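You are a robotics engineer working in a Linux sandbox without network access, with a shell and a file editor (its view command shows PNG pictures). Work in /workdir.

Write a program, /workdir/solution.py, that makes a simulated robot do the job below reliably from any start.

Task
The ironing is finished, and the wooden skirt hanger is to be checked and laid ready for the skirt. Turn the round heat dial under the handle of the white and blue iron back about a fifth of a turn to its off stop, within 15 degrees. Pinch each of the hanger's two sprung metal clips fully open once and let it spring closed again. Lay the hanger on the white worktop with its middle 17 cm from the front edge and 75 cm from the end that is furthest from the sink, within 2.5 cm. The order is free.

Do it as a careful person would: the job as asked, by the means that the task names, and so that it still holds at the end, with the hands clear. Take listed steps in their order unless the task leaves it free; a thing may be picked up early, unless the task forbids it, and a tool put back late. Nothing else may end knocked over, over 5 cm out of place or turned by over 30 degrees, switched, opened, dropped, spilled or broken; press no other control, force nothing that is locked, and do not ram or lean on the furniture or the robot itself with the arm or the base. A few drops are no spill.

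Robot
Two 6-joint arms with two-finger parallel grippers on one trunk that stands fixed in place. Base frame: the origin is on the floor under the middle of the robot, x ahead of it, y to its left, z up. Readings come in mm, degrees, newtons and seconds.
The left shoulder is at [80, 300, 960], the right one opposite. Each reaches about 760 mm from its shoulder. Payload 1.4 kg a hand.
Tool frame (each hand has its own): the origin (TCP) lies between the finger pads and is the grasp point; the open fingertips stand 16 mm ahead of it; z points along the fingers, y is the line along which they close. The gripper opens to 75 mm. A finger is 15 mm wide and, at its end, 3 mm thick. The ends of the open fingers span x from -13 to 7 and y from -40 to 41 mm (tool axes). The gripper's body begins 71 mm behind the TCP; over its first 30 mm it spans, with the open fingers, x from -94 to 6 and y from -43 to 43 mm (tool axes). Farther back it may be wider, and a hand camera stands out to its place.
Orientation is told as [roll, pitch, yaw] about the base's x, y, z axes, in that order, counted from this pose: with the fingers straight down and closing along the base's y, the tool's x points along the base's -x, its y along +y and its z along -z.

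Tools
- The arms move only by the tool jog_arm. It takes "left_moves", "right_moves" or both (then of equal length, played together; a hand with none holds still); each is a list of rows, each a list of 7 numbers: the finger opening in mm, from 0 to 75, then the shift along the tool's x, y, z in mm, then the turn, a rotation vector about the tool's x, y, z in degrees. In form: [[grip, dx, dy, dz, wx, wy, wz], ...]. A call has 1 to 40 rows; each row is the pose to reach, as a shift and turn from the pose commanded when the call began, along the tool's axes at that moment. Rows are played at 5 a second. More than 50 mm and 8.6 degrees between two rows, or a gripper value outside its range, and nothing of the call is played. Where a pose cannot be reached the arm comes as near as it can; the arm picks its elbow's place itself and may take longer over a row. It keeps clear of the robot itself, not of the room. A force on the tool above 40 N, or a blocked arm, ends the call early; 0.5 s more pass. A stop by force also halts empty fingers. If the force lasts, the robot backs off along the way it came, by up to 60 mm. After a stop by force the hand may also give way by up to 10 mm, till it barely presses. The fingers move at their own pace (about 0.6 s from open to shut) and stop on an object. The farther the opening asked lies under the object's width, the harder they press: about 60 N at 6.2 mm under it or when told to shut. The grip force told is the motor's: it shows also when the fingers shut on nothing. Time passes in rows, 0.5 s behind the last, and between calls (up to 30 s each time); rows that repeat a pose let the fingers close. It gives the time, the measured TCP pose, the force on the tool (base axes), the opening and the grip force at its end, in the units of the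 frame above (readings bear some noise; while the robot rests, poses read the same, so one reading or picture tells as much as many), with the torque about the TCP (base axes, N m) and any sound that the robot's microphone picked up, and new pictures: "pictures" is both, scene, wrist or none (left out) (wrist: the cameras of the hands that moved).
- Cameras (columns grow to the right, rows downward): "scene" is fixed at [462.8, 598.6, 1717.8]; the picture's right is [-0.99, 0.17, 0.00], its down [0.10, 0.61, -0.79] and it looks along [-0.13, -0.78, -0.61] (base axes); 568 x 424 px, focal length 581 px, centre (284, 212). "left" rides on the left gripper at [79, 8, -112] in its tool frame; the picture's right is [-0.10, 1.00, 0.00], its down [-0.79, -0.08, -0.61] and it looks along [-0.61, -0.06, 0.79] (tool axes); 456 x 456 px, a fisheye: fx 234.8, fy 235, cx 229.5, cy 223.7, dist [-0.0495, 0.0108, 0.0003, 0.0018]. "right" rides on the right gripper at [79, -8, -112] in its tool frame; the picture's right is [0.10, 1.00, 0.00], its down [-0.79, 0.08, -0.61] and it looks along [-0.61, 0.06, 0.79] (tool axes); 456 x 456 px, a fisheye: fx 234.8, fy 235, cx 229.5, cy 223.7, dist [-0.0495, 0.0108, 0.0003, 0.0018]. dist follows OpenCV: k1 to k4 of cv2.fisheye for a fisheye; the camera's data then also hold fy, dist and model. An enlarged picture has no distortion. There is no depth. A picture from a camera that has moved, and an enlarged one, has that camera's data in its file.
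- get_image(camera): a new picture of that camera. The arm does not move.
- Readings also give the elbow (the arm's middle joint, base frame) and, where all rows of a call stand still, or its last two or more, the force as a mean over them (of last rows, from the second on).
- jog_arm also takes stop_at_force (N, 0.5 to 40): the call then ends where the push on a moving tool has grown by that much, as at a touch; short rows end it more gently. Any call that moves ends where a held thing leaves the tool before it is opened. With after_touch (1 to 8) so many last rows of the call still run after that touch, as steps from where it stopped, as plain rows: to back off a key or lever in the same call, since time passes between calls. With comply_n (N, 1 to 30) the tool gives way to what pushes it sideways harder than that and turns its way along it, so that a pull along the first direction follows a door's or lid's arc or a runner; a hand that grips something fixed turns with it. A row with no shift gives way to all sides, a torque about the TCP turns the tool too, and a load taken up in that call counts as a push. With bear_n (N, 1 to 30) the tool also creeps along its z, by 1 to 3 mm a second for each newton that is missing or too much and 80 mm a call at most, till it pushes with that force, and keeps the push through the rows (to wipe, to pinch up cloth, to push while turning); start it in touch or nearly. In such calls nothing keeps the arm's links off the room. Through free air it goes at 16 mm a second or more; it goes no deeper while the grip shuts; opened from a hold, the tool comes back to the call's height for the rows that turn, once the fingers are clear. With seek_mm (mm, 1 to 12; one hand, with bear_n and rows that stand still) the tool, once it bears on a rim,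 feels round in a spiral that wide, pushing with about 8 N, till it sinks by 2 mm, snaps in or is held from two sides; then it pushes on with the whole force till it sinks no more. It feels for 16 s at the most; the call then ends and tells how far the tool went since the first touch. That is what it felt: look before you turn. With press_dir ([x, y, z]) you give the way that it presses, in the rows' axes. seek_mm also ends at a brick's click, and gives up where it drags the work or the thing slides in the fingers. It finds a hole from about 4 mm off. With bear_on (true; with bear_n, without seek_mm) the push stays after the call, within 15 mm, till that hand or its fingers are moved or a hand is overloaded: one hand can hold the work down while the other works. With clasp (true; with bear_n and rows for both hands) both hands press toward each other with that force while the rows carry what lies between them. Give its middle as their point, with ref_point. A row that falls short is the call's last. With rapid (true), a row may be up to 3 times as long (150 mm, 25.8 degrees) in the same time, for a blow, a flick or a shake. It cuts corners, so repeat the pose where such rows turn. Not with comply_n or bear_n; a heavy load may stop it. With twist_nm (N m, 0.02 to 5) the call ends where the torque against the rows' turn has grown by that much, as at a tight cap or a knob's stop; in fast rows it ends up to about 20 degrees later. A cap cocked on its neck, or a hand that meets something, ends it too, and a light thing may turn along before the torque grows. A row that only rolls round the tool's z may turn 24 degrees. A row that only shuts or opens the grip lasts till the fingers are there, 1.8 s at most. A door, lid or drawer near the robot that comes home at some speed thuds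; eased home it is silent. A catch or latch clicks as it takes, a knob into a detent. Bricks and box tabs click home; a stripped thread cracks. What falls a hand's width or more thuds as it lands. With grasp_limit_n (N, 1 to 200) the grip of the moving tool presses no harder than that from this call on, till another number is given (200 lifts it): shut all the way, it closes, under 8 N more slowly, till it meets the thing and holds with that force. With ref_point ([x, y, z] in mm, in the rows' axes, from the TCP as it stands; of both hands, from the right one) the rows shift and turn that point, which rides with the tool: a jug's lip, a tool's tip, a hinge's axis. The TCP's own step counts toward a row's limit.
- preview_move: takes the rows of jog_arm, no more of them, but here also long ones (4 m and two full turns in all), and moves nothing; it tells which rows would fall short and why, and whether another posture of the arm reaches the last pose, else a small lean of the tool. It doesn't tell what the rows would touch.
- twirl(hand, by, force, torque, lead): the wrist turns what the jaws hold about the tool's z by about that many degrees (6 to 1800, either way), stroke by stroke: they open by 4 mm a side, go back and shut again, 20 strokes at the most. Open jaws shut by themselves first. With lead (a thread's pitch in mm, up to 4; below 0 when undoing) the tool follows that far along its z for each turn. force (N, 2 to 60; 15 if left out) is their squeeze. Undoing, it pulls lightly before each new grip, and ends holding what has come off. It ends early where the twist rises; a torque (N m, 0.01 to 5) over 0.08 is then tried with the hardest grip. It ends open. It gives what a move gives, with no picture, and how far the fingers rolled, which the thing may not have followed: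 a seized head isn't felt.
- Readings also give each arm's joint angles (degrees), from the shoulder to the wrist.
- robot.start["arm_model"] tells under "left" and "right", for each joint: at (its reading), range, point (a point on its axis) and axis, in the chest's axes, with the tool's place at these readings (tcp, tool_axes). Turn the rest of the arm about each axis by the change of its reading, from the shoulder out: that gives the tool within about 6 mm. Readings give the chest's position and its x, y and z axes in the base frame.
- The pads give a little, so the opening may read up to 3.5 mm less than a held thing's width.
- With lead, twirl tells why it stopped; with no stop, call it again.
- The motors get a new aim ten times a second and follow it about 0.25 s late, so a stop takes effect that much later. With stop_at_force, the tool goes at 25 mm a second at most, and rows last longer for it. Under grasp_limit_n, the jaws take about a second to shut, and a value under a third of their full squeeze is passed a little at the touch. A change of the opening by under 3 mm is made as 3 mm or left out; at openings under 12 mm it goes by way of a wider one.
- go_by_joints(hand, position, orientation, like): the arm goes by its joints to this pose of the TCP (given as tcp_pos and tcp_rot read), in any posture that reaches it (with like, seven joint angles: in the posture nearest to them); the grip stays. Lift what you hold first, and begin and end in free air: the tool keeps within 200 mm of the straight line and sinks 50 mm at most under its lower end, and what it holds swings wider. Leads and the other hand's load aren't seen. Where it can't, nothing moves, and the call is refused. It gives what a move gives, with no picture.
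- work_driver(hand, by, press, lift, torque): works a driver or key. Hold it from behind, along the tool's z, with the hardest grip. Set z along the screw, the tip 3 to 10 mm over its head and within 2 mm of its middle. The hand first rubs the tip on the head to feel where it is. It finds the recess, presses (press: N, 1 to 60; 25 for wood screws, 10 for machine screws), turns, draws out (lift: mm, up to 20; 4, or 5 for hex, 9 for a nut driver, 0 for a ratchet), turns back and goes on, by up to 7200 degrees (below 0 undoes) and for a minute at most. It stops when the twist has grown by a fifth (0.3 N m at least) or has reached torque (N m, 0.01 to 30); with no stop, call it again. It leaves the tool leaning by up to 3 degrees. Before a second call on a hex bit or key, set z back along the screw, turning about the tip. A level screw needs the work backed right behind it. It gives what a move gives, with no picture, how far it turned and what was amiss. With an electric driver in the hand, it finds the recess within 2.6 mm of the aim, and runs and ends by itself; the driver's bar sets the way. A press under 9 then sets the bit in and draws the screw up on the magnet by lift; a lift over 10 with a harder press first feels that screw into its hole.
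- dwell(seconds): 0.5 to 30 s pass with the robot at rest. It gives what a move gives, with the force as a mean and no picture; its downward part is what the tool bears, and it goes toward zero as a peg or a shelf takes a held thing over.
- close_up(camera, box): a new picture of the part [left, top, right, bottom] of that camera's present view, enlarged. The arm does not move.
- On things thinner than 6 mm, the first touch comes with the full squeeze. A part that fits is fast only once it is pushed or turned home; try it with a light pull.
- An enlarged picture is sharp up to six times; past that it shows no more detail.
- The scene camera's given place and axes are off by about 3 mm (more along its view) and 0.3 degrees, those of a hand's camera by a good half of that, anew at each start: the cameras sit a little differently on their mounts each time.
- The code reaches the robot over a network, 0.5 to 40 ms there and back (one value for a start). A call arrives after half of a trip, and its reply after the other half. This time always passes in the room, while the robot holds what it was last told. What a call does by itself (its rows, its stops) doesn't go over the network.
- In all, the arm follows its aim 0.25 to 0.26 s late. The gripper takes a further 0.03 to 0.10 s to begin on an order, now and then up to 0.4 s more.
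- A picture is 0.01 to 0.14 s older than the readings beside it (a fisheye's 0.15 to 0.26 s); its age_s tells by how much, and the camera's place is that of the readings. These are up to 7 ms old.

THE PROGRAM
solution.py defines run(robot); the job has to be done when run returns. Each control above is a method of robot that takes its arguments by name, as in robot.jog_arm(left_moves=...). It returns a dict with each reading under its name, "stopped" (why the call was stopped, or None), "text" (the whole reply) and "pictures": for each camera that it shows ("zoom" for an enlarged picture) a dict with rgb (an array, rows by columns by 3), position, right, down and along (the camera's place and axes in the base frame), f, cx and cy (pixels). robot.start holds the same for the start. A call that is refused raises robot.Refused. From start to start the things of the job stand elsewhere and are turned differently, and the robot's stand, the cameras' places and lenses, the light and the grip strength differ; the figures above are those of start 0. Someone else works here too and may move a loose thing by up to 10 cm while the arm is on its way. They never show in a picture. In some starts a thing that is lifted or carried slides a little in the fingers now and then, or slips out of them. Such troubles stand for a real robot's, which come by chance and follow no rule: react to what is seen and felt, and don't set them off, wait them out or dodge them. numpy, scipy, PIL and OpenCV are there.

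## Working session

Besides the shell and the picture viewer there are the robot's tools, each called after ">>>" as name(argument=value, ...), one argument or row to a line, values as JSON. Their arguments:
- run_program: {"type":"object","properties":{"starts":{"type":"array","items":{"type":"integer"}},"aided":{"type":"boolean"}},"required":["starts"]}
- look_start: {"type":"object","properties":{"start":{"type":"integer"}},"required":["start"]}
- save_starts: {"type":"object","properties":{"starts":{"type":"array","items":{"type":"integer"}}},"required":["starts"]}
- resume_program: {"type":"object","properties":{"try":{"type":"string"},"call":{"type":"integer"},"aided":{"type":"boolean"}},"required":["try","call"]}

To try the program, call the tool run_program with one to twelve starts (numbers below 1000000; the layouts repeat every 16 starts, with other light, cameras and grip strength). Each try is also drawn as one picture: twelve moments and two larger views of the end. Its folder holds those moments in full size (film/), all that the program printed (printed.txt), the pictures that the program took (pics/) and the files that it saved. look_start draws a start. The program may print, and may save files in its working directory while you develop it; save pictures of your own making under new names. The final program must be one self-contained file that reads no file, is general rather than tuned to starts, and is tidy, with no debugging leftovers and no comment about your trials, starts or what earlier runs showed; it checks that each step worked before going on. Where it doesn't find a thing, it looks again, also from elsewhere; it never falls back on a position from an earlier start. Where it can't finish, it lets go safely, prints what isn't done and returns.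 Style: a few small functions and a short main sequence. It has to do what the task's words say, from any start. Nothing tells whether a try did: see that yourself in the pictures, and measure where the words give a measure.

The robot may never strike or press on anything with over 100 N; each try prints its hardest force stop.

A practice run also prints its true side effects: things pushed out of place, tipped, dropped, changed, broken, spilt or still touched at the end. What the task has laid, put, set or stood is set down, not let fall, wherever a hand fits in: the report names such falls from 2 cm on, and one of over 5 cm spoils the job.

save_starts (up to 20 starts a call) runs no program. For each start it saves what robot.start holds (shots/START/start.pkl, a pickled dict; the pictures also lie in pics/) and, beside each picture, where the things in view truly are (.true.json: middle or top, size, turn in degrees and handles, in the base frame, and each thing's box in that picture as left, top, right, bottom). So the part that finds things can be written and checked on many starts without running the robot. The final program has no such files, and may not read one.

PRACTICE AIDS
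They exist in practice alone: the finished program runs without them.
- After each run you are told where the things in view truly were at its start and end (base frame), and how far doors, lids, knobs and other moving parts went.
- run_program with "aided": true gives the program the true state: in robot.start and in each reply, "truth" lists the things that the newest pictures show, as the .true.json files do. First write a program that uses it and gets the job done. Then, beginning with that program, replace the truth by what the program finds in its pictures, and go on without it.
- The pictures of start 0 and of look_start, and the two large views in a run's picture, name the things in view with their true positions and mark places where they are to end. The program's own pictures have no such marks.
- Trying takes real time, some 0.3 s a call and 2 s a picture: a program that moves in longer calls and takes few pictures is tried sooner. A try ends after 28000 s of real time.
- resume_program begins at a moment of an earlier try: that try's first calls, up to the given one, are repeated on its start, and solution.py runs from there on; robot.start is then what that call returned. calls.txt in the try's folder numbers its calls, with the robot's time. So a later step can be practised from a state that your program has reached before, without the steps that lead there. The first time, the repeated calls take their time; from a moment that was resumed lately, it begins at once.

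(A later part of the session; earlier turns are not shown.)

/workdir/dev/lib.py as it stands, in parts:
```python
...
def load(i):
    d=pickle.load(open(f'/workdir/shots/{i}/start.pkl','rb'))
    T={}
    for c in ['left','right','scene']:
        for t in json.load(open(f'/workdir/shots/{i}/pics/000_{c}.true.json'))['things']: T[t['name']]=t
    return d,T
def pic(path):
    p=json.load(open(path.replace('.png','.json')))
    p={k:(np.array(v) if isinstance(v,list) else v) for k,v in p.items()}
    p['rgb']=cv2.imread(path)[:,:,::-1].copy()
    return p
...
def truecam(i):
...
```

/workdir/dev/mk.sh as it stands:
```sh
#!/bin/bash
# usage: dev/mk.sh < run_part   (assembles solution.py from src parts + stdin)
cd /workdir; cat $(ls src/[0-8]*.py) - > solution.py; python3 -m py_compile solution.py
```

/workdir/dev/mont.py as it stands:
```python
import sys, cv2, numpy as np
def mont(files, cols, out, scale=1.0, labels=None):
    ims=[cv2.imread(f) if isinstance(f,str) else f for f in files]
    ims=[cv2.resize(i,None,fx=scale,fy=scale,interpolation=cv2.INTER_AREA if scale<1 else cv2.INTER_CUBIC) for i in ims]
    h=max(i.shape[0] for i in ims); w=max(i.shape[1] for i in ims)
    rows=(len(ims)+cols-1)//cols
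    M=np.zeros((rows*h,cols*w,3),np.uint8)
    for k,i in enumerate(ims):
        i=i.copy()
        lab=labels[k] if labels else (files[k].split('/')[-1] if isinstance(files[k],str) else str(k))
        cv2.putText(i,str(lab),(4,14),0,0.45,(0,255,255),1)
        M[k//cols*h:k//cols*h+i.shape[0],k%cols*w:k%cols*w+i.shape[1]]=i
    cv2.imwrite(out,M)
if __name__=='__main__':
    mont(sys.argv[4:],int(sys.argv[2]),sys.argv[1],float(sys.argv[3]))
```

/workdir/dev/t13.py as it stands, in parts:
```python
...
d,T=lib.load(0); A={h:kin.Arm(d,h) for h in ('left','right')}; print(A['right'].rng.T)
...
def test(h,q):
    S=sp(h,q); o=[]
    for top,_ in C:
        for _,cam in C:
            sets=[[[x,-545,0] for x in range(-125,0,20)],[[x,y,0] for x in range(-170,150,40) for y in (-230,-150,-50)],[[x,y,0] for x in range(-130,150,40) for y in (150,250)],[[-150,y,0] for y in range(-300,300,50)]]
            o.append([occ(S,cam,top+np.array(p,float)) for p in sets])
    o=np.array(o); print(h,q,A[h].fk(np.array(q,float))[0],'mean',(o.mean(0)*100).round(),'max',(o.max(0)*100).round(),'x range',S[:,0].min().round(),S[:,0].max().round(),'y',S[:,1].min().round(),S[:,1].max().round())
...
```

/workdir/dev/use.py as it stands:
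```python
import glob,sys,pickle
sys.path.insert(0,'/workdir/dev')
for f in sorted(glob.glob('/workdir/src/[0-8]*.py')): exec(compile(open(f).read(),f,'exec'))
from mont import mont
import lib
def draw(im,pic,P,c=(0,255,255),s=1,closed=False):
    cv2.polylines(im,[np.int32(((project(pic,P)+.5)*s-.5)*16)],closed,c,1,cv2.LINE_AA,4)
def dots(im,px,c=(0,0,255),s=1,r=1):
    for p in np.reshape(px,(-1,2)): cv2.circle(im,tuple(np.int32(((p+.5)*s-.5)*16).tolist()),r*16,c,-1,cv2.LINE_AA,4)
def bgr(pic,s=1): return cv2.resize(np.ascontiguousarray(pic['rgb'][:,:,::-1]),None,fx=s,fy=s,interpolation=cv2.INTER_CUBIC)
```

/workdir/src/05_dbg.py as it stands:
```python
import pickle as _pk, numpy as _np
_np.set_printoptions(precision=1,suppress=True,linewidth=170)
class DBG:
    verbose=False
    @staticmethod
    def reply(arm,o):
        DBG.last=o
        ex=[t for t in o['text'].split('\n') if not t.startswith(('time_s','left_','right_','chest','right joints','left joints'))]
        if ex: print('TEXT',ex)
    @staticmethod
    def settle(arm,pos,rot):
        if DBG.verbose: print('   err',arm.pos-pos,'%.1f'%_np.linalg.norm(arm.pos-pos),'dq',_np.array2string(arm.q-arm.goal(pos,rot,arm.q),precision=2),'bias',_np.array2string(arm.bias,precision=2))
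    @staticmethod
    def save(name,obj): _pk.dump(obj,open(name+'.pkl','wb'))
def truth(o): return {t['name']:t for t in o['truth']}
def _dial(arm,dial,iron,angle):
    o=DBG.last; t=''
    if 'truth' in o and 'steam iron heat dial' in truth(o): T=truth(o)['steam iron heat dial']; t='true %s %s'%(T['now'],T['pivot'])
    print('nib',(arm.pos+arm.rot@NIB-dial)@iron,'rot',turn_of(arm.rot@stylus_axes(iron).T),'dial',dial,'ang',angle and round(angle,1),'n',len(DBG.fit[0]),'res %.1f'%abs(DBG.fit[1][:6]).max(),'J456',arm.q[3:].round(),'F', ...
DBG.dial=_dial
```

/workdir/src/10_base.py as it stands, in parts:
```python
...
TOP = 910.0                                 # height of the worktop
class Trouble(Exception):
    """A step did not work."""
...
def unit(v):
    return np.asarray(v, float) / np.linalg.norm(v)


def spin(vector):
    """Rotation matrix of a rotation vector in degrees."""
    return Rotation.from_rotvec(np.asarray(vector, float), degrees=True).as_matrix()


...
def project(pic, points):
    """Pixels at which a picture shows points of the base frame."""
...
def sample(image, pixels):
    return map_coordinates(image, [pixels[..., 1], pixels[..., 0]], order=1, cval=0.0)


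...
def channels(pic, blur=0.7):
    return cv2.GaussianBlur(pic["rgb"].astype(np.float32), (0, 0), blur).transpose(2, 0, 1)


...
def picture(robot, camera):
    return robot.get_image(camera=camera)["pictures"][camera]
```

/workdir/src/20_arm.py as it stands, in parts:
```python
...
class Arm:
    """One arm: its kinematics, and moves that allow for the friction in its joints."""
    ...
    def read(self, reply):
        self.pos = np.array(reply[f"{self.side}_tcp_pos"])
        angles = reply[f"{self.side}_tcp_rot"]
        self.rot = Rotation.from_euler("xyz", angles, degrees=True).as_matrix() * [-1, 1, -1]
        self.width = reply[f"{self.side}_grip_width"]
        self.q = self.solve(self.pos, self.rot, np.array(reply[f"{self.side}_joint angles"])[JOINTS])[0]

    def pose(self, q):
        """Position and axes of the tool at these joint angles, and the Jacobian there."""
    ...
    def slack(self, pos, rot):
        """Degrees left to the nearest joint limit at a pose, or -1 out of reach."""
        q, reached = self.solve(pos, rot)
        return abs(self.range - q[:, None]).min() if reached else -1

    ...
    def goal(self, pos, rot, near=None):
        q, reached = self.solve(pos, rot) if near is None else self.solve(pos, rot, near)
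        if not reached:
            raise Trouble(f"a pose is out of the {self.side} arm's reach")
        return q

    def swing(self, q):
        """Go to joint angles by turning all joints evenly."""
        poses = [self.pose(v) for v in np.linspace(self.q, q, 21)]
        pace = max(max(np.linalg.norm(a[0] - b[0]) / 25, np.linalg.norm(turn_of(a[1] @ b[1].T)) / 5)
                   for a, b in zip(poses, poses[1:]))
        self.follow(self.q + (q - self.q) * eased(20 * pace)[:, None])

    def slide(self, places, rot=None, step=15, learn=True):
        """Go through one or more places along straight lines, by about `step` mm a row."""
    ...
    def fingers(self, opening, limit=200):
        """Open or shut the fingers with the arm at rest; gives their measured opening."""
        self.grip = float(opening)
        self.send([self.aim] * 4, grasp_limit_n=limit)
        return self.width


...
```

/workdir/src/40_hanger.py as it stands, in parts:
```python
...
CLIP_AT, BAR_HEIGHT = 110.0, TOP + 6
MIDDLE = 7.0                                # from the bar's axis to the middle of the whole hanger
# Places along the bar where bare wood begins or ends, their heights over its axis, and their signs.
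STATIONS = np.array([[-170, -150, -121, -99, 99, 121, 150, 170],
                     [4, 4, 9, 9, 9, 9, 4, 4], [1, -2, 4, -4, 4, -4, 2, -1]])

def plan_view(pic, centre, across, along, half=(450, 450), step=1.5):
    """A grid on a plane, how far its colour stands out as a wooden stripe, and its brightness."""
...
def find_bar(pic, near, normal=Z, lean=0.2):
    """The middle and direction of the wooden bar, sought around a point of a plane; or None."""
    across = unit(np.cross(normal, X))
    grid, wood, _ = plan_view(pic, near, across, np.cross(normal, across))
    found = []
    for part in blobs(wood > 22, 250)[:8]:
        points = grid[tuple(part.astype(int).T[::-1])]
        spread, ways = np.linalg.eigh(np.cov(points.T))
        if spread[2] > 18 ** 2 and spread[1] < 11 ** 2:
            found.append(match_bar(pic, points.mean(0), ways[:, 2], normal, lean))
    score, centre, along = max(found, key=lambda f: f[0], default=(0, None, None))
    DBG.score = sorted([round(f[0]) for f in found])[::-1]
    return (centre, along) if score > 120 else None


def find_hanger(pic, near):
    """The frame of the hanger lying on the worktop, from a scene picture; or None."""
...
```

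```bash
cd /workdir && cat dev/t12.py dev/t13.py dev/sph.py dev/kin.py && cat shots/1/pics/000_scene.true.json | head -c 3500 && tail -40 solution.py
```

```text
exec(open('/workdir/dev/use.py').read())
np.set_printoptions(linewidth=200)
xs=np.arange(-180,-124,3.); print('   ',xs.astype(int))
for s in range(16):
    pc,T=lib.truecam(s); top=np.array(T['steam iron heat dial']['centre'])-[95,-421,108]
    ys=np.arange(-300,100,5.); gx,gy=np.meshgrid(xs,ys); P=top+np.stack([gx-0.02*(gy-200),gy,gx*0],-1)
    g=sample(channels(pc,0.3)[1],project(pc,P)); ok=g[:,-1]>0.8*np.percentile(g[:,-1],80)
    print('%2d'%s,np.median(g[ok],0).astype(int),np.int32(pc['position']-top)[[0,2]])
ys=np.arange(-580,-500,4.); print(ys.astype(int))
for s in range(16):
    pc,T=lib.truecam(s); top=np.array(T['steam iron heat dial']['centre'])-[95,-421,108]
    gy,gx=np.meshgrid(ys,np.arange(-125,0,3.)); P=top+np.stack([gx,gy,gx*0],-1)
    r,g,b=[sample(k,project(pc,P)) for k in channels(pc,0.3)]; ok=g.min(1)>50
    if ok.any(): print('%2d'%s,np.median(100*(r-g)[ok]/r[ok],0).round().astype(int),np.median(g[ok],0).astype(int)[4:14])
exec(open('/workdir/dev/use.py').read())
import sph,kin
d,T=lib.load(0); A={h:kin.Arm(d,h) for h in ('left','right')}; print(A['right'].rng.T)
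rng=np.random.default_rng(0); C=[]
for s in range(16):
    d,T=lib.load(s); top=np.array(T['steam iron heat dial']['centre'])-[95,-421,108]; C.append((top,d['pictures']['scene']['position']))
print(np.array([c for t,c in C]).T)
def sp(h,q):
    S=sph.spheres(A[h],np.array(q,float),75); p,R,P,Ax=A[h].fk(np.array(q,float),True)
    return np.vstack([S,[[*(P[1]+(P[2]-P[1])*t),40] for t in np.linspace(0,1,6)]])
def occ(S,cam,pts):
    d=pts-cam; L=np.linalg.norm(d,axis=1); d/=L[:,None]; v=S[:,:3]-cam; t=np.clip(v@d.T,0,L); dist=np.linalg.norm(v[:,None]-t[...,None]*d[None],axis=2)-S[:,3:4]
    return (dist.min(0)<0).mean()
def test(h,q):
    S=sp(h,q); o=[]
    for top,_ in C:
        for _,cam in C:
            sets=[[[x,-545,0] for x in range(-125,0,20)],[[x,y,0] for x in range(-170,150,40) for y in (-230,-150,-50)],[[x,y,0] for x in range(-130,150,40) for y in (150,250)],[[-150,y,0] for y in range(-300,300,50)]]
            o.append([occ(S,cam,top+np.array(p,float)) for p in sets])
    o=np.array(o); print(h,q,A[h].fk(np.array(q,float))[0],'mean',(o.mean(0)*100).round(),'max',(o.max(0)*100).round(),'x range',S[:,0].min().round(),S[:,0].max().round(),'y',S[:,1].min().round(),S[:,1].max().round())
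for q in ([0,4,90,85,90,0],[0,2,45,85,90,0],[-15,2,30,85,90,0],[-25,2,60,85,90,0],[-25,2,100,80,90,0],[0,2,115,80,90,0],[25,2,100,80,90,0]): test('right',q)
for q in ([0,4,90,85,90,0],[40,4,90,85,90,0],[60,4,90,85,90,0],[80,4,90,85,90,0]): test('left',q)
import sys; sys.path.insert(0,'/workdir/dev')
from kin import *; from lib import *
def spheres(A,q,w):
    p,R,P,Ax=A.fk(q,True); S=[]
    for s in (1,-1):
        for x,z,t in [(1,12,2),(-8,-5,4),(0,-20,6),(-25,-22,6),(0,-45,10),(-45,-40,10),(-5,-62,12),(-45,-62,12),(-85,-62,12)]:
            S.append([*(p+R@[x,s*(w/2+t),z]),t+2])
        for x in (-5,-45,-85): S.append([*(p+R@[x,s*33,-78]),13])
    S+=[[*(p+R@[-44,0,z]),31] for z in (-100,-130,-160)]+[[*(p+R@[79,0,-120]),17],[*(p+R@[30,0,-115]),8]]
    S+=[[*P[4],42],[*P[3],42]]+[[*(P[3]+(P[2]-P[3])*t),36] for t in (.2,.4,.6,.8,1)]
    return np.array(S)
def room(S,top):
    x,y,z,r=(S-[top[0],top[1],0,0]).T
    def box(lo,hi):
        d=np.maximum(np.maximum(np.array(lo)-np.c_[x,y,z],np.c_[x,y,z]-np.array(hi)),0); return (np.linalg.norm(d,axis=1)-r).min()
    return dict(table=box([-155,-550,0],[500,900,910]),basin=box([172,-228,0],[500,350,1116]),basket=box([50,355,0],[500,900,1150]),iron=box([10,-490,0],[170,-340,1180]))
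def gap(S,T): return (np.linalg.norm(S[:,None,:3]-T[None,:,:3],axis=2)-S[:,None,3]-T[None,:,3]).min()
def margin(A,q): return np.minimum(q-A.rng[:,0],A.rng[:,1]-q).min()
import numpy as np, pickle
from scipy.spatial.transform import Rotation as Ro
from scipy.optimize import least_squares
IDX=[0,1,3,4,5,6]
class Arm:
    def __init__(s,start,hand):
        m=start['arm_model'][hand]; ch=np.array(start['chest position'])
        s.at=np.array(m['at'])[IDX]; s.rng=np.array(m['range'])[IDX]
        s.pt=np.array(m['point'])[IDX]+ch; s.ax=np.array(m['axis'])[IDX]; s.ax/=np.linalg.norm(s.ax,axis=1)[:,None]
        s.tcp=np.array(m['tcp'])+ch; s.R=Ro.from_matrix(np.array(m['tool_axes']).T).as_matrix()
    def fk(s,q,full=False):
        R=np.eye(3); t=np.zeros(3); P=[];A=[]
        for i in range(6):
            P.append(R@s.pt[i]+t); A.append(R@s.ax[i])
            Ri=Ro.from_rotvec(s.ax[i]*np.radians(q[i]-s.at[i])).as_matrix()
            t=t+R@(s.pt[i]-Ri@s.pt[i]); R=R@Ri
        if full: return R@s.tcp+t,R@s.R,np.array(P),np.array(A)
        return R@s.tcp+t,R@s.R
    def ik(s,p,R,q0=None):
        q=np.array(q0 if q0 is not None else [0,40,100,20,90,0],float)
        for it in range(60):
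            pp,RR,P,A=s.fk(q,True)
            e=np.r_[p-pp,200*Ro.from_matrix(R@RR.T).as_rotvec()]
            if np.linalg.norm(e)<0.05: break
            J=np.r_[np.cross(A,pp-P).T,200*A.T]
            dq=np.degrees(np.linalg.solve(J.T@J+100*np.eye(6),J.T@e))
            dq*=min(1,20/np.abs(dq).max()); q=np.clip(q+dq,s.rng[:,0],s.rng[:,1])
        return q,np.linalg.norm(e)
def unit(v): v=np.array(v,float); return v/np.linalg.norm(v)
def frame(z,x):
    z=unit(z); x=np.array(x,float); x=unit(x-z*(x@z)); return np.c_[x,np.cross(z,x),z]
def rot(ax,deg): return Ro.from_rotvec(unit(ax)*np.radians(deg)).as_matrix()
{"time_s": 0.0, "things": [{"name": "steam iron heat dial", "centre": [625.0, -471.0, 1018.0], "handles": [[622.0, -470.0, 1018.0]], "moves": "turns", "axis": [0.93, -0.34, 0.16], "pivot": [629.0, -472.0, 1019.0], "now": 70.0, "shut_open": [0.0, 270.0], "box": [213, 104, 222, 120]}, {"name": "skirt hanger left clip", "centre": [629.0, -260.0, 923.0], "handles": [[629.0, -279.0, 932.0]], "moves": "turns", "axis": [1.0, 0.0, 0.0], "pivot": [629.0, -264.0, 924.0], "now": -0.0, "shut_open": [0.0, 22.0], "box": [205, 182, 215, 200]}, {"name": "skirt hanger right clip", "centre": [409.0, -260.0, 923.0], "handles": [[409.0, -279.0, 932.0]], "moves": "turns", "axis": [1.0, 0.0, 0.0], "pivot": [409.0, -264.0, 924.0], "now": -0.0, "shut_open": [0.0, 22.0], "box": [286, 186, 295, 204]}, {"name": "skirt hanger", "centre": [519.0, -281.0, 916.0], "size": [300.0, 81.0, 12.0], "yaw": -180.0, "tilt": 0, "foot_top_z": [910.0, 922.0], "box": [196, 178, 287, 196]}, {"name": "white worktop", "top": [530.0, -50.0, 910.0], "size": [220.0, 600.0], "yaw": -180.0}, {"name": "washer programme dial", "centre": [349.0, 270.0, 754.0], "handles": [[343.0, 270.0, 754.0]], "moves": "turns", "axis":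 [1.0, 0.0, 0.0], "pivot": [358.0, 270.0, 754.0], "now": 0.0, "shut_open": [0.0, 300.0]}, {"name": "washer start button", "centre": [355.0, 473.0, 730.0], "handles": [[352.0, 473.0, 730.0]], "moves": "slides", "axis": [1.0, 0.0, 0.0], "now": -0.0, "shut_open": [0.0, 3.0]}, {"name": "washer extra rinse button", "centre": [355.0, 517.0, 730.0], "handles": [[352.0, 517.0, 730.0]], "moves": "slides", "axis": [1.0, 0.0, 0.0], "now": -0.0, "shut_open": [0.0, 3.0]}, {"name": "washer spin speed button", "centre": [355.0, 561.0, 730.0], "handles": [[352.0, 561.0, 730.0]], "moves": "slides", "axis": [1.0, 0.0, 0.0], "now": -0.0, "shut_open": [0.0, 3.0]}, {"name": "bucket handle", "centre": [399.0, 81.0, 666.0], "handles": [[368.0, 125.0, 644.0]], "moves": "turns", "axis": [0.82, 0.57, 0.0], "pivot": [452.0, 5.0, 704.0], "now": -0.0, "shut_open": [0.0, 200.0], "box": [317, 322, 323, 348]}, {"name": "boiler mains switch", "centre": [261.0, -587.0, 1101.0], "handles": [[261.0, -583.0, 1101.0]], "moves": "turns", "axis": [-1.0, 0.0, 0.0], "pivot": [261.0, -590.0, 1102.0], "now": 10.0, "shut_open": [-10.0, 10.0], "box": [348, 63, 353, 70]}, {"name": "steam iron", "centre": [619.0, -469.0, 1035.0], "size": [272.0, 119.0, 148.0], "yaw": 160.0, "tilt": 99, "foot_top_z": [889.0, 1181.0], "box": [186, 61, 247, 154]}, {"name": "steam iron cord", "centre": [671.0, -538.0, 918.0], "corners": [[968.0, -525.0, 964.0], [968.0, -525.0, 949.0], [478.0, -448.0, 915.0], [456.0, -545.0, 913.0]], "top_z": 978.0, "box": [106, 106, 283, 148]}, {"name": "bucket", "centre": [452.0, 5.0, 601.0], "size": [292.0, 292.0, 250.0], "yaw": -180.0, "tilt": 0, "foot_top_z": [476.0, 726.0], "box": [296, 277, 323, 364]}]}    if bar is None:
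        return None
    centre, along = bar[0], unit(bar[1] * [1, 1, 0])
    across = np.cross(Z, along)
    detail = [abs(np.diff(plan_view(pic, centre + 42 * side * across, across, along, (16, 25))[2])).mean()
              for side in (1, -1)]
    DBG.detail = detail
    return centre, spin(180 * Z * (detail[1] > detail[0])) @ np.column_stack([along, across, Z])


GRIP_AT = 42.0                              # from the bar's middle to where it is gripped


def grip_pose(centre, back, lean):
    """The tool's pose on the bar, gripped on the `back` side of its middle with the fingers leaning forward."""
    rot = np.column_stack([back, np.cross(back, Z), -Z]) @ spin(-lean * Y)
    depth = -(rot @ [7, 0, 16])[2]
    return centre + GRIP_AT * back + (depth - 6) * Z, rot


def choose_grip(arm, lays):
    """The end of the bar (+1 or -1) and the lean at which the arm can take it in all these frames."""
    def merit(grip):
        poses = [grip_pose(centre, grip[0] * axes[:, 0], grip[1]) for centre, axes in lays]
        return min(8, *(arm.slack(pos + rise * Z, rot) for pos, rot in poses for rise in (0, 80)))
    grip = max(((end, lean) for lean in (20, 15, 25, 10, 30, 0) for end in (1, -1)), key=merit)
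    return grip if merit(grip) > 2 else None

def run(robot):
    H=Arm(robot,'right')
    H.slide(H.pos+(1015-H.pos[2])*Z*(H.pos[2]<1000))
    c,A=find_hanger(picture(robot,'scene'),[480,-100]); print(c,A[:,0],truth(DBG.last)['skirt hanger'])
    end,lean=choose_grip(H,[(c,A)]); print(end,lean)
    pos,rot=grip_pose(c,end*A[:,0],lean); out=[]
    H.swing(H.goal(pos+90*Z,rot))
    for off,l in [((0,0,90),lean),((0,0,40),lean),((30,0,25),0),((30,25,25),0),((30,-25,25),0)]:
        H.slide(pos+off,grip_pose(c,end*A[:,0],l)[1]); p=picture(robot,'right')
        r=find_bar(p,c,lean=3); print(DBG.score,r)
        z=enlarge(robot,'right',p,[c+end*A[:,0]*(110+a)+b*A[:,1] for a in (-45,45) for b in (-45,45)]); out.append((p,z))
    DBG.save('looks',(c,A,out))
```

View /workdir/start0/pics/000_scene.png

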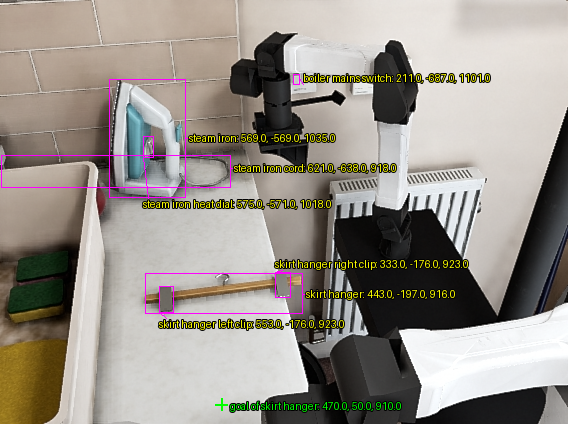

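```bash
cd /workdir && cat > src/42_top.py <<'E'


# ------------------------------------------------------------- the worktop

FROM_EDGE, FROM_END = 155.0, 746.0
TOP_THICK = 40.0


def steps_across(image, pic, starts, way, offsets):
    """How sharply an image rises at each offset along `way`: the median over lines from several starts."""
    values = sample(image, project(pic, starts[:, None] + offsets[:, None] * way))
    return np.median(gaussian_filter1d(values, 3, order=1, mode="nearest"), 0)


def find_worktop(pic):
    """The corner of the worktop's front edge and far end, and its inward and sinkward directions; or None."""
    r, g, _ = channels(pic, 0.5)
    offsets, ways = np.arange(240.0, 480), spin(np.arange(-4, 4.1, 0.25)[:, None] * Z)
    rises = np.array([steps_across(g, pic, TOP * Z + np.arange(-400, 150, 5)[:, None] * way[:, 1], way[:, 0], offsets)
                      for way in ways])
    k, at = np.unravel_index(rises.argmax(), rises.shape)
    inward, sinkward, _ = ways[k].T
    eye = pic["position"]
    # From in front of the worktop, the step is the lower edge of its front face.
    edge = offsets[at] + max(0, offsets[at] - eye @ inward) * TOP_THICK / (eye[2] - TOP)
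    offsets = np.arange(-950.0, -400)
    starts = TOP * Z + (edge + np.arange(20, 120, 2))[:, None] * inward
    wall = -steps_across((r - g) / (r + 10), pic, starts, sinkward, offsets)
    DBG.top = rises.max(), np.sort(rises.max(0)[abs(np.arange(240) - at) > 12])[-1], wall.max() * 1000, np.sort(wall[abs(np.arange(550) - wall.argmax()) > 20])[-1] * 1000
    return edge * inward + offsets[wall.argmax()] * sinkward + TOP * Z, inward, sinkward
E
cat > dev/t14.py <<'E'
exec(open('/workdir/dev/use.py').read())
for s in range(16):
    pc,T=lib.truecam(s); d,_=lib.load(s); top=np.array(T['steam iron heat dial']['centre'])-[95,-421,108]
    o=[]
    for p in (pc,d['pictures']['scene']):
        c,i,k=find_worktop(p); o.append((c+141*i+750*k-top-[-10,200,0])[:2])
    h=find_hanger(p,np.array([480,-100,0.])); 
    print(s,*o,'hanger err',(h[0]+7*h[1][:,1]-T['skirt hanger']['centre'])[:2],'yaw %.2f'%np.degrees(i[1]),np.array(DBG.top),np.array(d['left_tcp_pos']).round(),np.array(d['right_tcp_pos']).round())
E
python3 dev/t14.py; cat >> dev/t13.py <<'E'
E
sed -i '$d' dev/t13.py; sed -i '$d' dev/t13.py; cat >> dev/t13.py <<'E'
for q in ([-20,4,90,85,90,0],[-40,4,90,85,90,0],[-60,4,90,85,90,0],[-15,2,30,85,90,0],[-35,2,30,85,90,0],[0,2,115,80,90,0],[-30,2,115,70,90,0],[0,-20,110,85,90,0],[0,-30,130,85,90,0]): test('left',q)
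E
python3 dev/t13.py | tail -9
```

```text
0 [-2.1  5.2] [-3.  -6.8] hanger err [ 1.2 -8.9] yaw 1.50 [10.8  1.6  3.7  2.2] [ 304.  302. 1032.] [ 242. -468. 1034.]
1 [-5.9  4.5] [ -0.2 -18.9] hanger err [  7.  -17.7] yaw 1.00 [20.1  1.1  3.   1.9] [305. 299. 885.] [ 307. -300.  884.]
2 [-0.  42.2] [ 0.5 41. ] hanger err [-6.2 -1.8] yaw 0.00 [8.2 3.1 2.  1.5] [ 237.  464. 1034.] [ 291. -376.  884.]
3 [2.6 3.3] [  5.6 -12.7] hanger err [ 4.6 -7.5] yaw 0.25 [13.1  1.6  3.9  2.2] [306. 302. 885.] [ 307. -299.  884.]
4 [-2.8  2.6] [-6.4 -7. ] hanger err [-4.7 -5.8] yaw 1.00 [12.9  1.1  3.7  1.4] [306. 298. 885.] [ 307. -300.  884.]
5 [-2.8  5. ] [ -7.1 -11.3] hanger err [ -2.3 -12.1] yaw 0.75 [15.3  0.6  4.4  1.9] [306. 302. 884.] [ 305. -302.  884.]
6 [2.1 8.2] [ 0.4 -2.8] hanger err [-1.1 -6.8] yaw 0.75 [18.8  2.2  5.7  1.6] [ 305.  302. 1033.] [ 237. -464. 1034.]
7 [-0.1  6.3] [ -6.5 -10.9] hanger err [-6.5 -8.1] yaw 0.75 [17.6  1.9  3.6  1.6] [ 306.  298. 1033.] [ 238. -461. 1034.]
8 [2.5 5.1] [2.5 6.1] hanger err [ 1.7 -0.6] yaw 0.50 [15.9  0.4  4.1  2.6] [ 310.  300. 1033.] [ 238. -462. 1034.]
9 [-0.3 11.3] [3.2 9.3] hanger err [ 3.3 -2.8] yaw 1.00 [17.2  1.9  3.2  1.8] [ 238.  461. 1034.] [ 290. -375.  884.]
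10 [2.7 5.2] [ 4.4 -1.7] hanger err [ 2.8 -4.6] yaw 1.00 [16.9  3.7  4.1  1. ] [ 306.  302. 1034.] [ 237. -464. 1034.]
11 [ 0.8 10.3] [-3.1 16.2] hanger err [-3.4  2.6] yaw 1.00 [22.7  0.6  4.   1.9] [ 306.  300. 1034.] [ 237. -464. 1034.]
12 [-0.9 12.2] [0.5 1.4] hanger err [  3.8 -10.3] yaw 1.50 [21.3  0.8  2.7  1.8] [ 235.  458. 1035.] [ 292. -376.  884.]
13 [-0.2  6.3] [ 2.1 -8.7] hanger err [ 3.1 -7.3] yaw 1.25 [15.3  1.5  4.7  1.5] [ 306.  302. 1033.] [ 237. -464. 1034.]
14 [-4.7  7.2] [-3.4 -0.9] hanger err [ 1.4 -5. ] yaw 1.00 [11.7  1.2  5.4  1.2] [ 306.  302. 1034.] [ 237. -464. 1034.]
15 [-0.5 11.3] [-7.6 15.1] hanger err [-6.4  1.1] yaw 1.25 [16.5  0.7  4.2  1.6] [ 237.  462. 1034.] [ 292. -378.  884.]
left [-20, 4, 90, 85, 90, 0] [ 292.2  384.5 1025.1] mean [0. 0. 3. 1.] max [ 0.  0. 79. 33.] x range 79.0 388.0 y 307.0 460.0
left [-40, 4, 90, 85, 90, 0] [ 249.3  458.9 1025.1] mean [0. 0. 0. 0.] max [ 0.  0. 21. 17.] x range 75.0 345.0 y 313.0 551.0
left [-60, 4, 90, 85, 90, 0] [ 183.5  514.1 1025.1] mean [0. 0. 0. 0.] max [0. 0. 0. 0.] x range 70.0 268.0 y 317.0 612.0
left [-15, 2, 30, 85, 90, 0] [ 351.9  378.2 1315.2] mean [0. 5. 3. 5.] max [ 0. 88. 36. 50.] x range 79.0 372.0 y 305.0 422.0
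left [-35, 2, 30, 85, 90, 0] [ 307.5  473.4 1315.2] mean [0. 4. 3. 3.] max [ 0. 92. 79. 58.] x range 76.0 339.0 y 311.0 512.0
left [0, 2, 115, 80, 90, 0] [222.4 300.  949.2] mean [0. 0. 4. 3.] max [ 0.  0. 71. 33.] x range 80.0 351.0 y 250.0 349.0
left [-30, 2, 115, 70, 90, 0] [234.7 400.9 933. ] mean [0. 0. 0. 0.] max [ 0.  0. 14. 17.] x range 77.0 339.0 y 310.0 490.0
left [0, -20, 110, 85, 90, 0] [ 211.7  300.  1024.9] mean [0. 0. 3. 2.] max [ 0.  4. 71. 50.] x range -10.0 291.0 y 250.0 349.0
left [0, -30, 130, 85, 90, 0] [134.9 300.  969.6] mean [0. 0. 1. 1.] max [ 0.  0. 14. 33.] x range -52.0 233.0 y 250.0 349.0
```

```bash
cd /workdir
python3 - <<'E'
import re
p='src/40_hanger.py'; s=open(p).read()
s=s.replace("""# Places along the bar where bare wood begins or ends, their heights over its axis, and their signs.""","""# Places along the bar where bare wood begins or ends, their heights over its top face, and their signs.""")
s=s.replace("[4, 4, 9, 9, 9, 9, 4, 4]","[-1, -1, 4, 4, 4, 4, -1, -1]")
s=s.replace("grid, wood, _ = plan_view(pic, near, across, np.cross(normal, across))","grid, wood, _ = plan_view(pic, near + 5 * normal, across, np.cross(normal, across))")
s=s.replace("return (centre, along) if score > 120 else None","return (centre - 5 * normal, along) if score > 120 else None")
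open(p,'w').write(s)
p='src/42_top.py'; s=open(p).read()
s=s.replace("155.0, 746.0","154.0, 750.0")
open(p,'w').write(s)
E
python3 dev/t14.py | cut -c1-70
cat > src/45_carry.py <<'E'


GRIP_AT = 42.0                              # from the bar's middle to where it is gripped
READY = np.array([0, 4, 90, 85, 90, 0.0])   # joint angles that hold a hand in front of the worktop
ASIDE = {"left": np.array([-50, 2, 90, 85, 90, 0.0]), "right": np.array([-15, 2, 30, 85, 90, 0.0])}


def lying(x, y, yaw):
    """The frame of a hanger lying with its hook to the right."""
    return np.array([x, y, BAR_HEIGHT]), spin((180 + yaw) * Z)


def grip_pose(hanger, grip):
    """The tool's pose on the bar, with its tip level with the bar's underside.

    A grip names the end of the bar (+1 or -1) that the hand leans to, and by how many degrees."""
    (centre, axes), (end, lean) = hanger, grip
    rot = np.diag([end, -end, -1]) @ spin(-lean * Y)
    return centre + axes @ [end * GRIP_AT, 0, -6 - (rot @ [7, 0, 16])[2]], axes @ rot


def choose_grip(arm, hangers):
    """A grip with which the arm can hold the hanger in all these frames, or None."""
    def merit(grip):
        poses = [grip_pose(hanger, grip) for hanger in hangers]
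        return min(8, *(arm.slack(pos + rise * Z, rot) for pos, rot in poses for rise in (0, 70)))
    grip = max(((end, lean) for end in (1, -1) for lean in (20, 15, 25, 10, 30, 0)), key=merit)
    return grip if merit(grip) > 2 else None


def take(robot, arm, hanger, grip):
    """Grip the lying hanger, looking again on the way down."""
    pos, rot = grip_pose(hanger, grip)
    arm.fingers(50)
    arm.swing(arm.goal(pos + 70 * Z, rot))
    for height in (35, 12):
        bar = find_bar(picture(robot, arm.side), hanger[0], lean=3)
        DBG.bar(arm, bar, hanger)
        if bar is None or np.linalg.norm(bar[0] - hanger[0]) > 35:
            raise Trouble("the hanger is not where it was")
        along = bar[1] * np.sign(bar[1] @ hanger[1][:, 0])
        level = unit(along * [1, 1, 0])
        hanger = np.r_[bar[0][:2], BAR_HEIGHT], np.column_stack([level, np.cross(Z, level), Z])
        pos, rot = grip_pose(hanger, grip)
        arm.slide(pos + height * Z, rot)
    arm.slide(pos - 5 * Z, rot, step=5, learn=False)
    DBG.at(arm, pos, 'down')
    width = arm.fingers(0)
    DBG.at(arm, pos, 'shut')
    if not 11 < width < 20:
        raise Trouble("the fingers missed the bar")
    return hanger


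def carry(arm, hanger, grip, height=30):
    """Bring the held hanger to a frame, or some way over it."""
    pos, rot = grip_pose(hanger, grip)
    arm.slide(pos + height * Z, rot)
    DBG.at(arm, pos + height * Z, 'carry')


def lay(arm, hanger, grip):
    """Set the held hanger down in a frame and let go."""
    pos, rot = grip_pose(hanger, grip)
    arm.slide(pos + 15 * Z, rot, step=6)
    arm.slide(pos - 4 * Z, rot, step=4, learn=False)
    DBG.at(arm, pos, 'laid')
    arm.fingers(45)
    arm.slide(arm.pos + 70 * Z, step=10, learn=False)


def pinch_pose(hanger, clip, back=0.0):
    centre, axes = hanger
    return centre + axes @ [clip * CLIP_AT, 10 + back, 2], axes @ np.column_stack([X, Z, -Y])
E
cat >> src/05_dbg.py <<'E'
def _th():
    t=DBG.last.get('truth') and truth(DBG.last).get('skirt hanger')
    return (t['centre'],t['yaw'],t['tilt']) if t else ''
def _bar(arm,bar,hanger):
    print(arm.side,'bar',DBG.score,bar and (bar[0]-hanger[0]),bar and _np.degrees(bar[1]*_np.sign(bar[1]@hanger[1][:,0])@hanger[1])[1:])
DBG.bar=_bar
def _at(arm,pos,name):
    print(arm.side,name,'err',arm.pos-pos,'lag',arm.pos-arm.pose(arm.aim)[0],'F',DBG.last[arm.side+'_ft_force'],'w',arm.width,'t',DBG.last['time_s'],_th())
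DBG.at=_at
E
dev/mk.sh <<'E'


def run(robot):
    L,R=Arm(robot,'left'),Arm(robot,'right')
    for H in (L,R):
        if H.pos[2]<1000: H.slide(H.pos+(1015-H.pos[2])*Z)
        H.swing(ASIDE[H.side])
    pic=picture(robot,'scene'); corner,inw,sk=find_worktop(pic); goal=corner+FROM_EDGE*inw+FROM_END*sk; print('goal',goal,DBG.top,truth(DBG.last).get('white worktop') if 'truth' in DBG.last else '')
    R.swing(READY)
    h=find_hanger(picture(robot,'scene'),goal-200*Y); print(h[0],h[1][:,0])
    stage=lying(goal[0]-40,-60,-30)
    g=choose_grip(R,[h,stage]); print(g)
    h=take(robot,R,h,g); R.slide(R.pos+30*Z,step=6,learn=False); carry(R,stage,g); picture(robot,'scene'); lay(R,stage,g); R.swing(READY)
    h=find_hanger(picture(robot,'scene'),goal-200*Y); print(h[0],h[1][:,0])
    hold=stage[0]+44*Z,stage[1]@spin(45*X)
    g=choose_grip(L,[h,hold]); print(g)
    L.swing(READY)
    h=take(robot,L,h,g); L.slide(L.pos+40*Z,step=6,learn=False); carry(L,hold,g,0); carry(L,hold,g,0)
    R.fingers(45)
    R.swing(R.goal(*pinch_pose(hold,1,90))); print(R.q)
    for c in ('scene','left','right'):
        o=robot.get_image(camera=c)
    print(hold,[(t['name'],t['centre'],t.get('pivot'),t.get('axis')) for t in o['truth'] if 'hanger' in t['name']])
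E
```

```text
0 [-2.1  5.2] [-3.  -6.8] hanger err [ 1.3 -3.8] yaw 1.50 [10.8  1.6  
1 [-5.9  4.5] [ -0.2 -18.9] hanger err [  7.  -13.7] yaw 1.00 [20.1  1
2 [-0.  42.2] [ 0.5 41. ] hanger err [-6.9  2.6] yaw 0.00 [8.2 3.1 2. 
3 [2.6 3.3] [  5.6 -12.7] hanger err [ 4.8 -2.9] yaw 0.25 [13.1  1.6  
4 [-2.8  2.6] [-6.4 -7. ] hanger err [-4.7 -0.3] yaw 1.00 [12.9  1.1  
5 [-2.8  5. ] [ -7.1 -11.3] hanger err [-3.1 -6.3] yaw 0.75 [15.3  0.6
6 [2.1 8.2] [ 0.4 -2.8] hanger err [-0.9 -2.5] yaw 0.75 [18.8  2.2  5.
7 [-0.1  6.3] [ -6.5 -10.9] hanger err [-6.  -3.9] yaw 0.75 [17.6  1.9
8 [2.5 5.1] [2.5 6.1] hanger err [2.1 3.2] yaw 0.50 [15.9  0.4  4.1  2
9 [-0.3 11.3] [3.2 9.3] hanger err [4.2 0.5] yaw 1.00 [17.2  1.9  3.2 
10 [2.7 5.2] [ 4.4 -1.7] hanger err [3.4 0.7] yaw 1.00 [16.9  3.7  4.1
11 [ 0.8 10.3] [-3.1 16.2] hanger err [-3.5  5.2] yaw 1.00 [22.7  0.6 
12 [-0.9 12.2] [0.5 1.4] hanger err [ 4.  -5.7] yaw 1.50 [21.3  0.8  2
13 [-0.2  6.3] [ 2.1 -8.7] hanger err [ 3.8 -0.8] yaw 1.25 [15.3  1.5 
14 [-4.7  7.2] [-3.4 -0.9] hanger err [ 1.  -0.8] yaw 1.00 [11.7  1.2 
15 [-0.5 11.3] [-7.6 15.1] hanger err [-5.7  5.2] yaw 1.25 [16.5  0.7 
```

>>> run_program(
  starts=[1],
  aided=true,
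)

```text
start 1: the program crashed; ended at 60 s after 30 calls; force stops 0; side effects: none; picture: runs/012_start1/film.png
truly, at the start (base frame, mm): steam iron heat dial middle [625.0, -471.0, 1018.0], turned to 70.0 degrees (shut 0.0, open 270.0); skirt hanger left clip middle [629.0, -260.0, 923.0], turned to -0.0 degrees (shut 0.0, open 22.0); skirt hanger right clip middle [409.0, -260.0, 923.0], turned to -0.0 degrees (shut 0.0, open 22.0); skirt hanger middle [519.0, -281.0, 916.0], turned -180.0 degrees; white worktop top [530.0, -50.0, 910.0], turned -180.0 degrees; washer programme dial middle [349.0, 270.0, 754.0], turned to 0.0 degrees (shut 0.0, open 300.0); washer start button middle [355.0, 473.0, 730.0], slid to -0.0 (shut 0.0, open 3.0); washer extra rinse button middle [355.0, 517.0, 730.0], slid to -0.0 (shut 0.0, open 3.0); washer spin speed button middle [355.0, 561.0, 730.0], slid to -0.0 (shut 0.0, open 3.0); bucket handle middle [399.0, 81.0, 666.0], turned to -0.0 degrees (shut 0.0, open 200.0); boiler mains switch middle [261.0, -587.0, 1101.0], turned to 10.0 degrees (shut -10.0, open 10.0); steam iron middle [619.0, -469.0, 1035.0], turned 160.0 degrees; steam iron cord middle [671.0, -538.0, 918.0]; bucket middle [452.0, 5.0, 601.0], turned -180.0 degrees
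truly, at the end (base frame, mm): steam iron heat dial middle [625.0, -471.0, 1018.0], turned to 70.0 degrees (shut 0.0, open 270.0); skirt hanger left clip middle [583.0, -98.0, 923.0], turned to -0.0 degrees (shut 0.0, open 22.0); skirt hanger right clip middle [393.0, 12.0, 923.0], turned to -0.0 degrees (shut 0.0, open 22.0); skirt hanger middle [478.0, -61.0, 916.0], turned 150.0 degrees; white worktop top [530.0, -50.0, 910.0], turned -180.0 degrees; boiler mains switch middle [261.0, -587.0, 1101.0], turned to 10.0 degrees (shut -10.0, open 10.0); bucket handle middle [399.0, 81.0, 666.0], turned to -0.0 degrees (shut 0.0, open 200.0); bucket middle [452.0, 5.0, 601.0], turned -180.0 degrees; steam iron middle [619.0, -469.0, 1035.0], turned 160.0 degrees; washer programme dial middle [349.0, 270.0, 754.0], turned to 0.0 degrees (shut 0.0, open 300.0); storage box middle [835.0, 12.0, 1012.0], turned -179.0 degrees; sponge middle [835.0, -108.0, 930.0]; duster middle [833.0, 109.0, 915.0], its own corners [[934.0, 239.0, 915.0], [744.0, 243.0, 915.0], [738.0, -14.0, 916.0], [928.0, -19.0, 916.0]], 100% lying open; sponge middle [835.0, -188.0, 930.0]; steam iron cord middle [671.0, -538.0, 918.0]
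truly, parts that move: steam iron heat dial turns from 0 (shut) to 270 (open) degrees: 70 at the start, 70 to 70 on the way, 70 at the end; skirt hanger left clip turns from 0 (shut) to 22 (open) degrees: -0 at the start, -0 to -0 on the way, -0 at the end; skirt hanger right clip turns from 0 (shut) to 22 (open) degrees: -0 at the start, -0 to -0 on the way, -0 at the end; washer programme dial turns from 0 (shut) to 300 (open) degrees: 0 at the start, 0 to 0 on the way, 0 at the end; washer start button slides from 0 (shut) to 3 (open) mm: -0 at the start, -0 to -0 on the way, -0 at the end; washer extra rinse button slides from 0 (shut) to 3 (open) mm: -0 at the start, -0 to -0 on the way, -0 at the end; washer spin speed button slides from 0 (shut) to 3 (open) mm: -0 at the start, -0 to -0 on the way, -0 at the end; bucket handle turns from 0 (shut) to 200 (open) degrees: -0 at the start, -0 to -0 on the way, -0 at the end
goal [530.5 141.9 910. ] (np.float32(21.179972), np.float32(1.6413391), np.float32(3.2528536), np.float32(1.3652579)) {'name': 'white worktop', 'top': [530.0, -50.0, 910.0], 'size': [220.0, 600.0], 'yaw': -180.0}
[ 524.5 -287.8  916.2] [-1.  0.  0.]
(1, 30)
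right bar [151] [ 1.3 15.   2.7] [ 1.4 -8.9]
right bar [156, 143] [ 3.6  0.3 -4.2] [-2.1 -8.9]
right down err [ 0.8 -0.1 -0.9] lag [ 1.1 -0.8  9. ] F [1.7, 0.7, 5.9] w 50.0 t 27.6 ([519.0, -281.0, 916.0], -180.0, 0)
right shut err [ 2.2  0.1 -0.8] lag [ 2.5 -0.6  9.1] F [2.4, -0.4, 5.2] w 15.0 t 29.1 ([519.0, -280.0, 916.0], 179.0, 0)
right carry err [-1.8  0.8 -2.5] lag [-1.8 -0.5  0.3] F [-4.2, -4.5, -2.5] w 15.0 t 35.6 ([476.0, -61.0, 942.0], 150.0, 1)
right laid err [-0.2  1.3  2. ] lag [-1.  -0.1  1.2] F [5.5, 4.7, 3.5] w 15.0 t 39.5 ([478.0, -61.0, 916.0], 150.0, 0)
[486.5 -67.4 916.2] [-0.9  0.5  0. ]
(1, 30)
left bar [139] [-1.2 11.5 -1.2] [-1.  -8.8]
left bar [164] [-61.4  41.7  21. ] [ 1.  -8.9]
Traceback (most recent call last):
  File "solution.py", line 580, in run
    h=take(robot,L,h,g); L.slide(L.pos+40*Z,step=6,learn=False); carry(L,hold,g,0); carry(L,hold,g,0)
  File "solution.py", line 528, in take
    raise Trouble("the hanger is not where it was")
<run_path>.Trouble: the hanger is not where it was
```

```bash
cd /workdir && ls runs/012_start1/pics && cat runs/012_start1/calls.txt | cut -c1-100 | head -40 && python3 dev/mont.py dev/m.png 4 0.9 $(ls runs/012_start1/pics/*_right.png runs/012_start1/pics/*_left.png | grep -v /000_)
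```

```text
000_left.json
000_left.png
000_right.json
000_right.png
000_scene.json
000_scene.png
007_scene.json
007_scene.png
009_scene.json
009_scene.png
012_right.json
012_right.png
015_right.json
015_right.png
023_scene.json
023_scene.png
031_scene.json
031_scene.png
036_left.json
036_left.png
039_left.json
039_left.png
1 3.0 s jog_arm
2 6.3 s jog_arm
3 9.2 s jog_arm
4 13.2 s jog_arm
5 13.2 s get_image
6 17.3 s jog_arm
7 17.3 s get_image
8 19.2 s jog_arm
9 22.0 s jog_arm
10 22.0 s get_image
11 23.9 s jog_arm
12 23.9 s get_image
13 25.6 s jog_arm
14 27.6 s jog_arm
15 29.1 s jog_arm
16 31.2 s jog_arm
17 35.6 s jog_arm
18 35.6 s get_image
19 37.4 s jog_arm
20 39.5 s jog_arm
21 41.5 s jog_arm
22 44.0 s jog_arm
23 48.2 s jog_arm
24 48.2 s get_image
25 52.0 s jog_arm
26 53.6 s jog_arm
27 58.5 s jog_arm
28 58.6 s get_image
29 60.4 s jog_arm
30 60.5 s get_image
```

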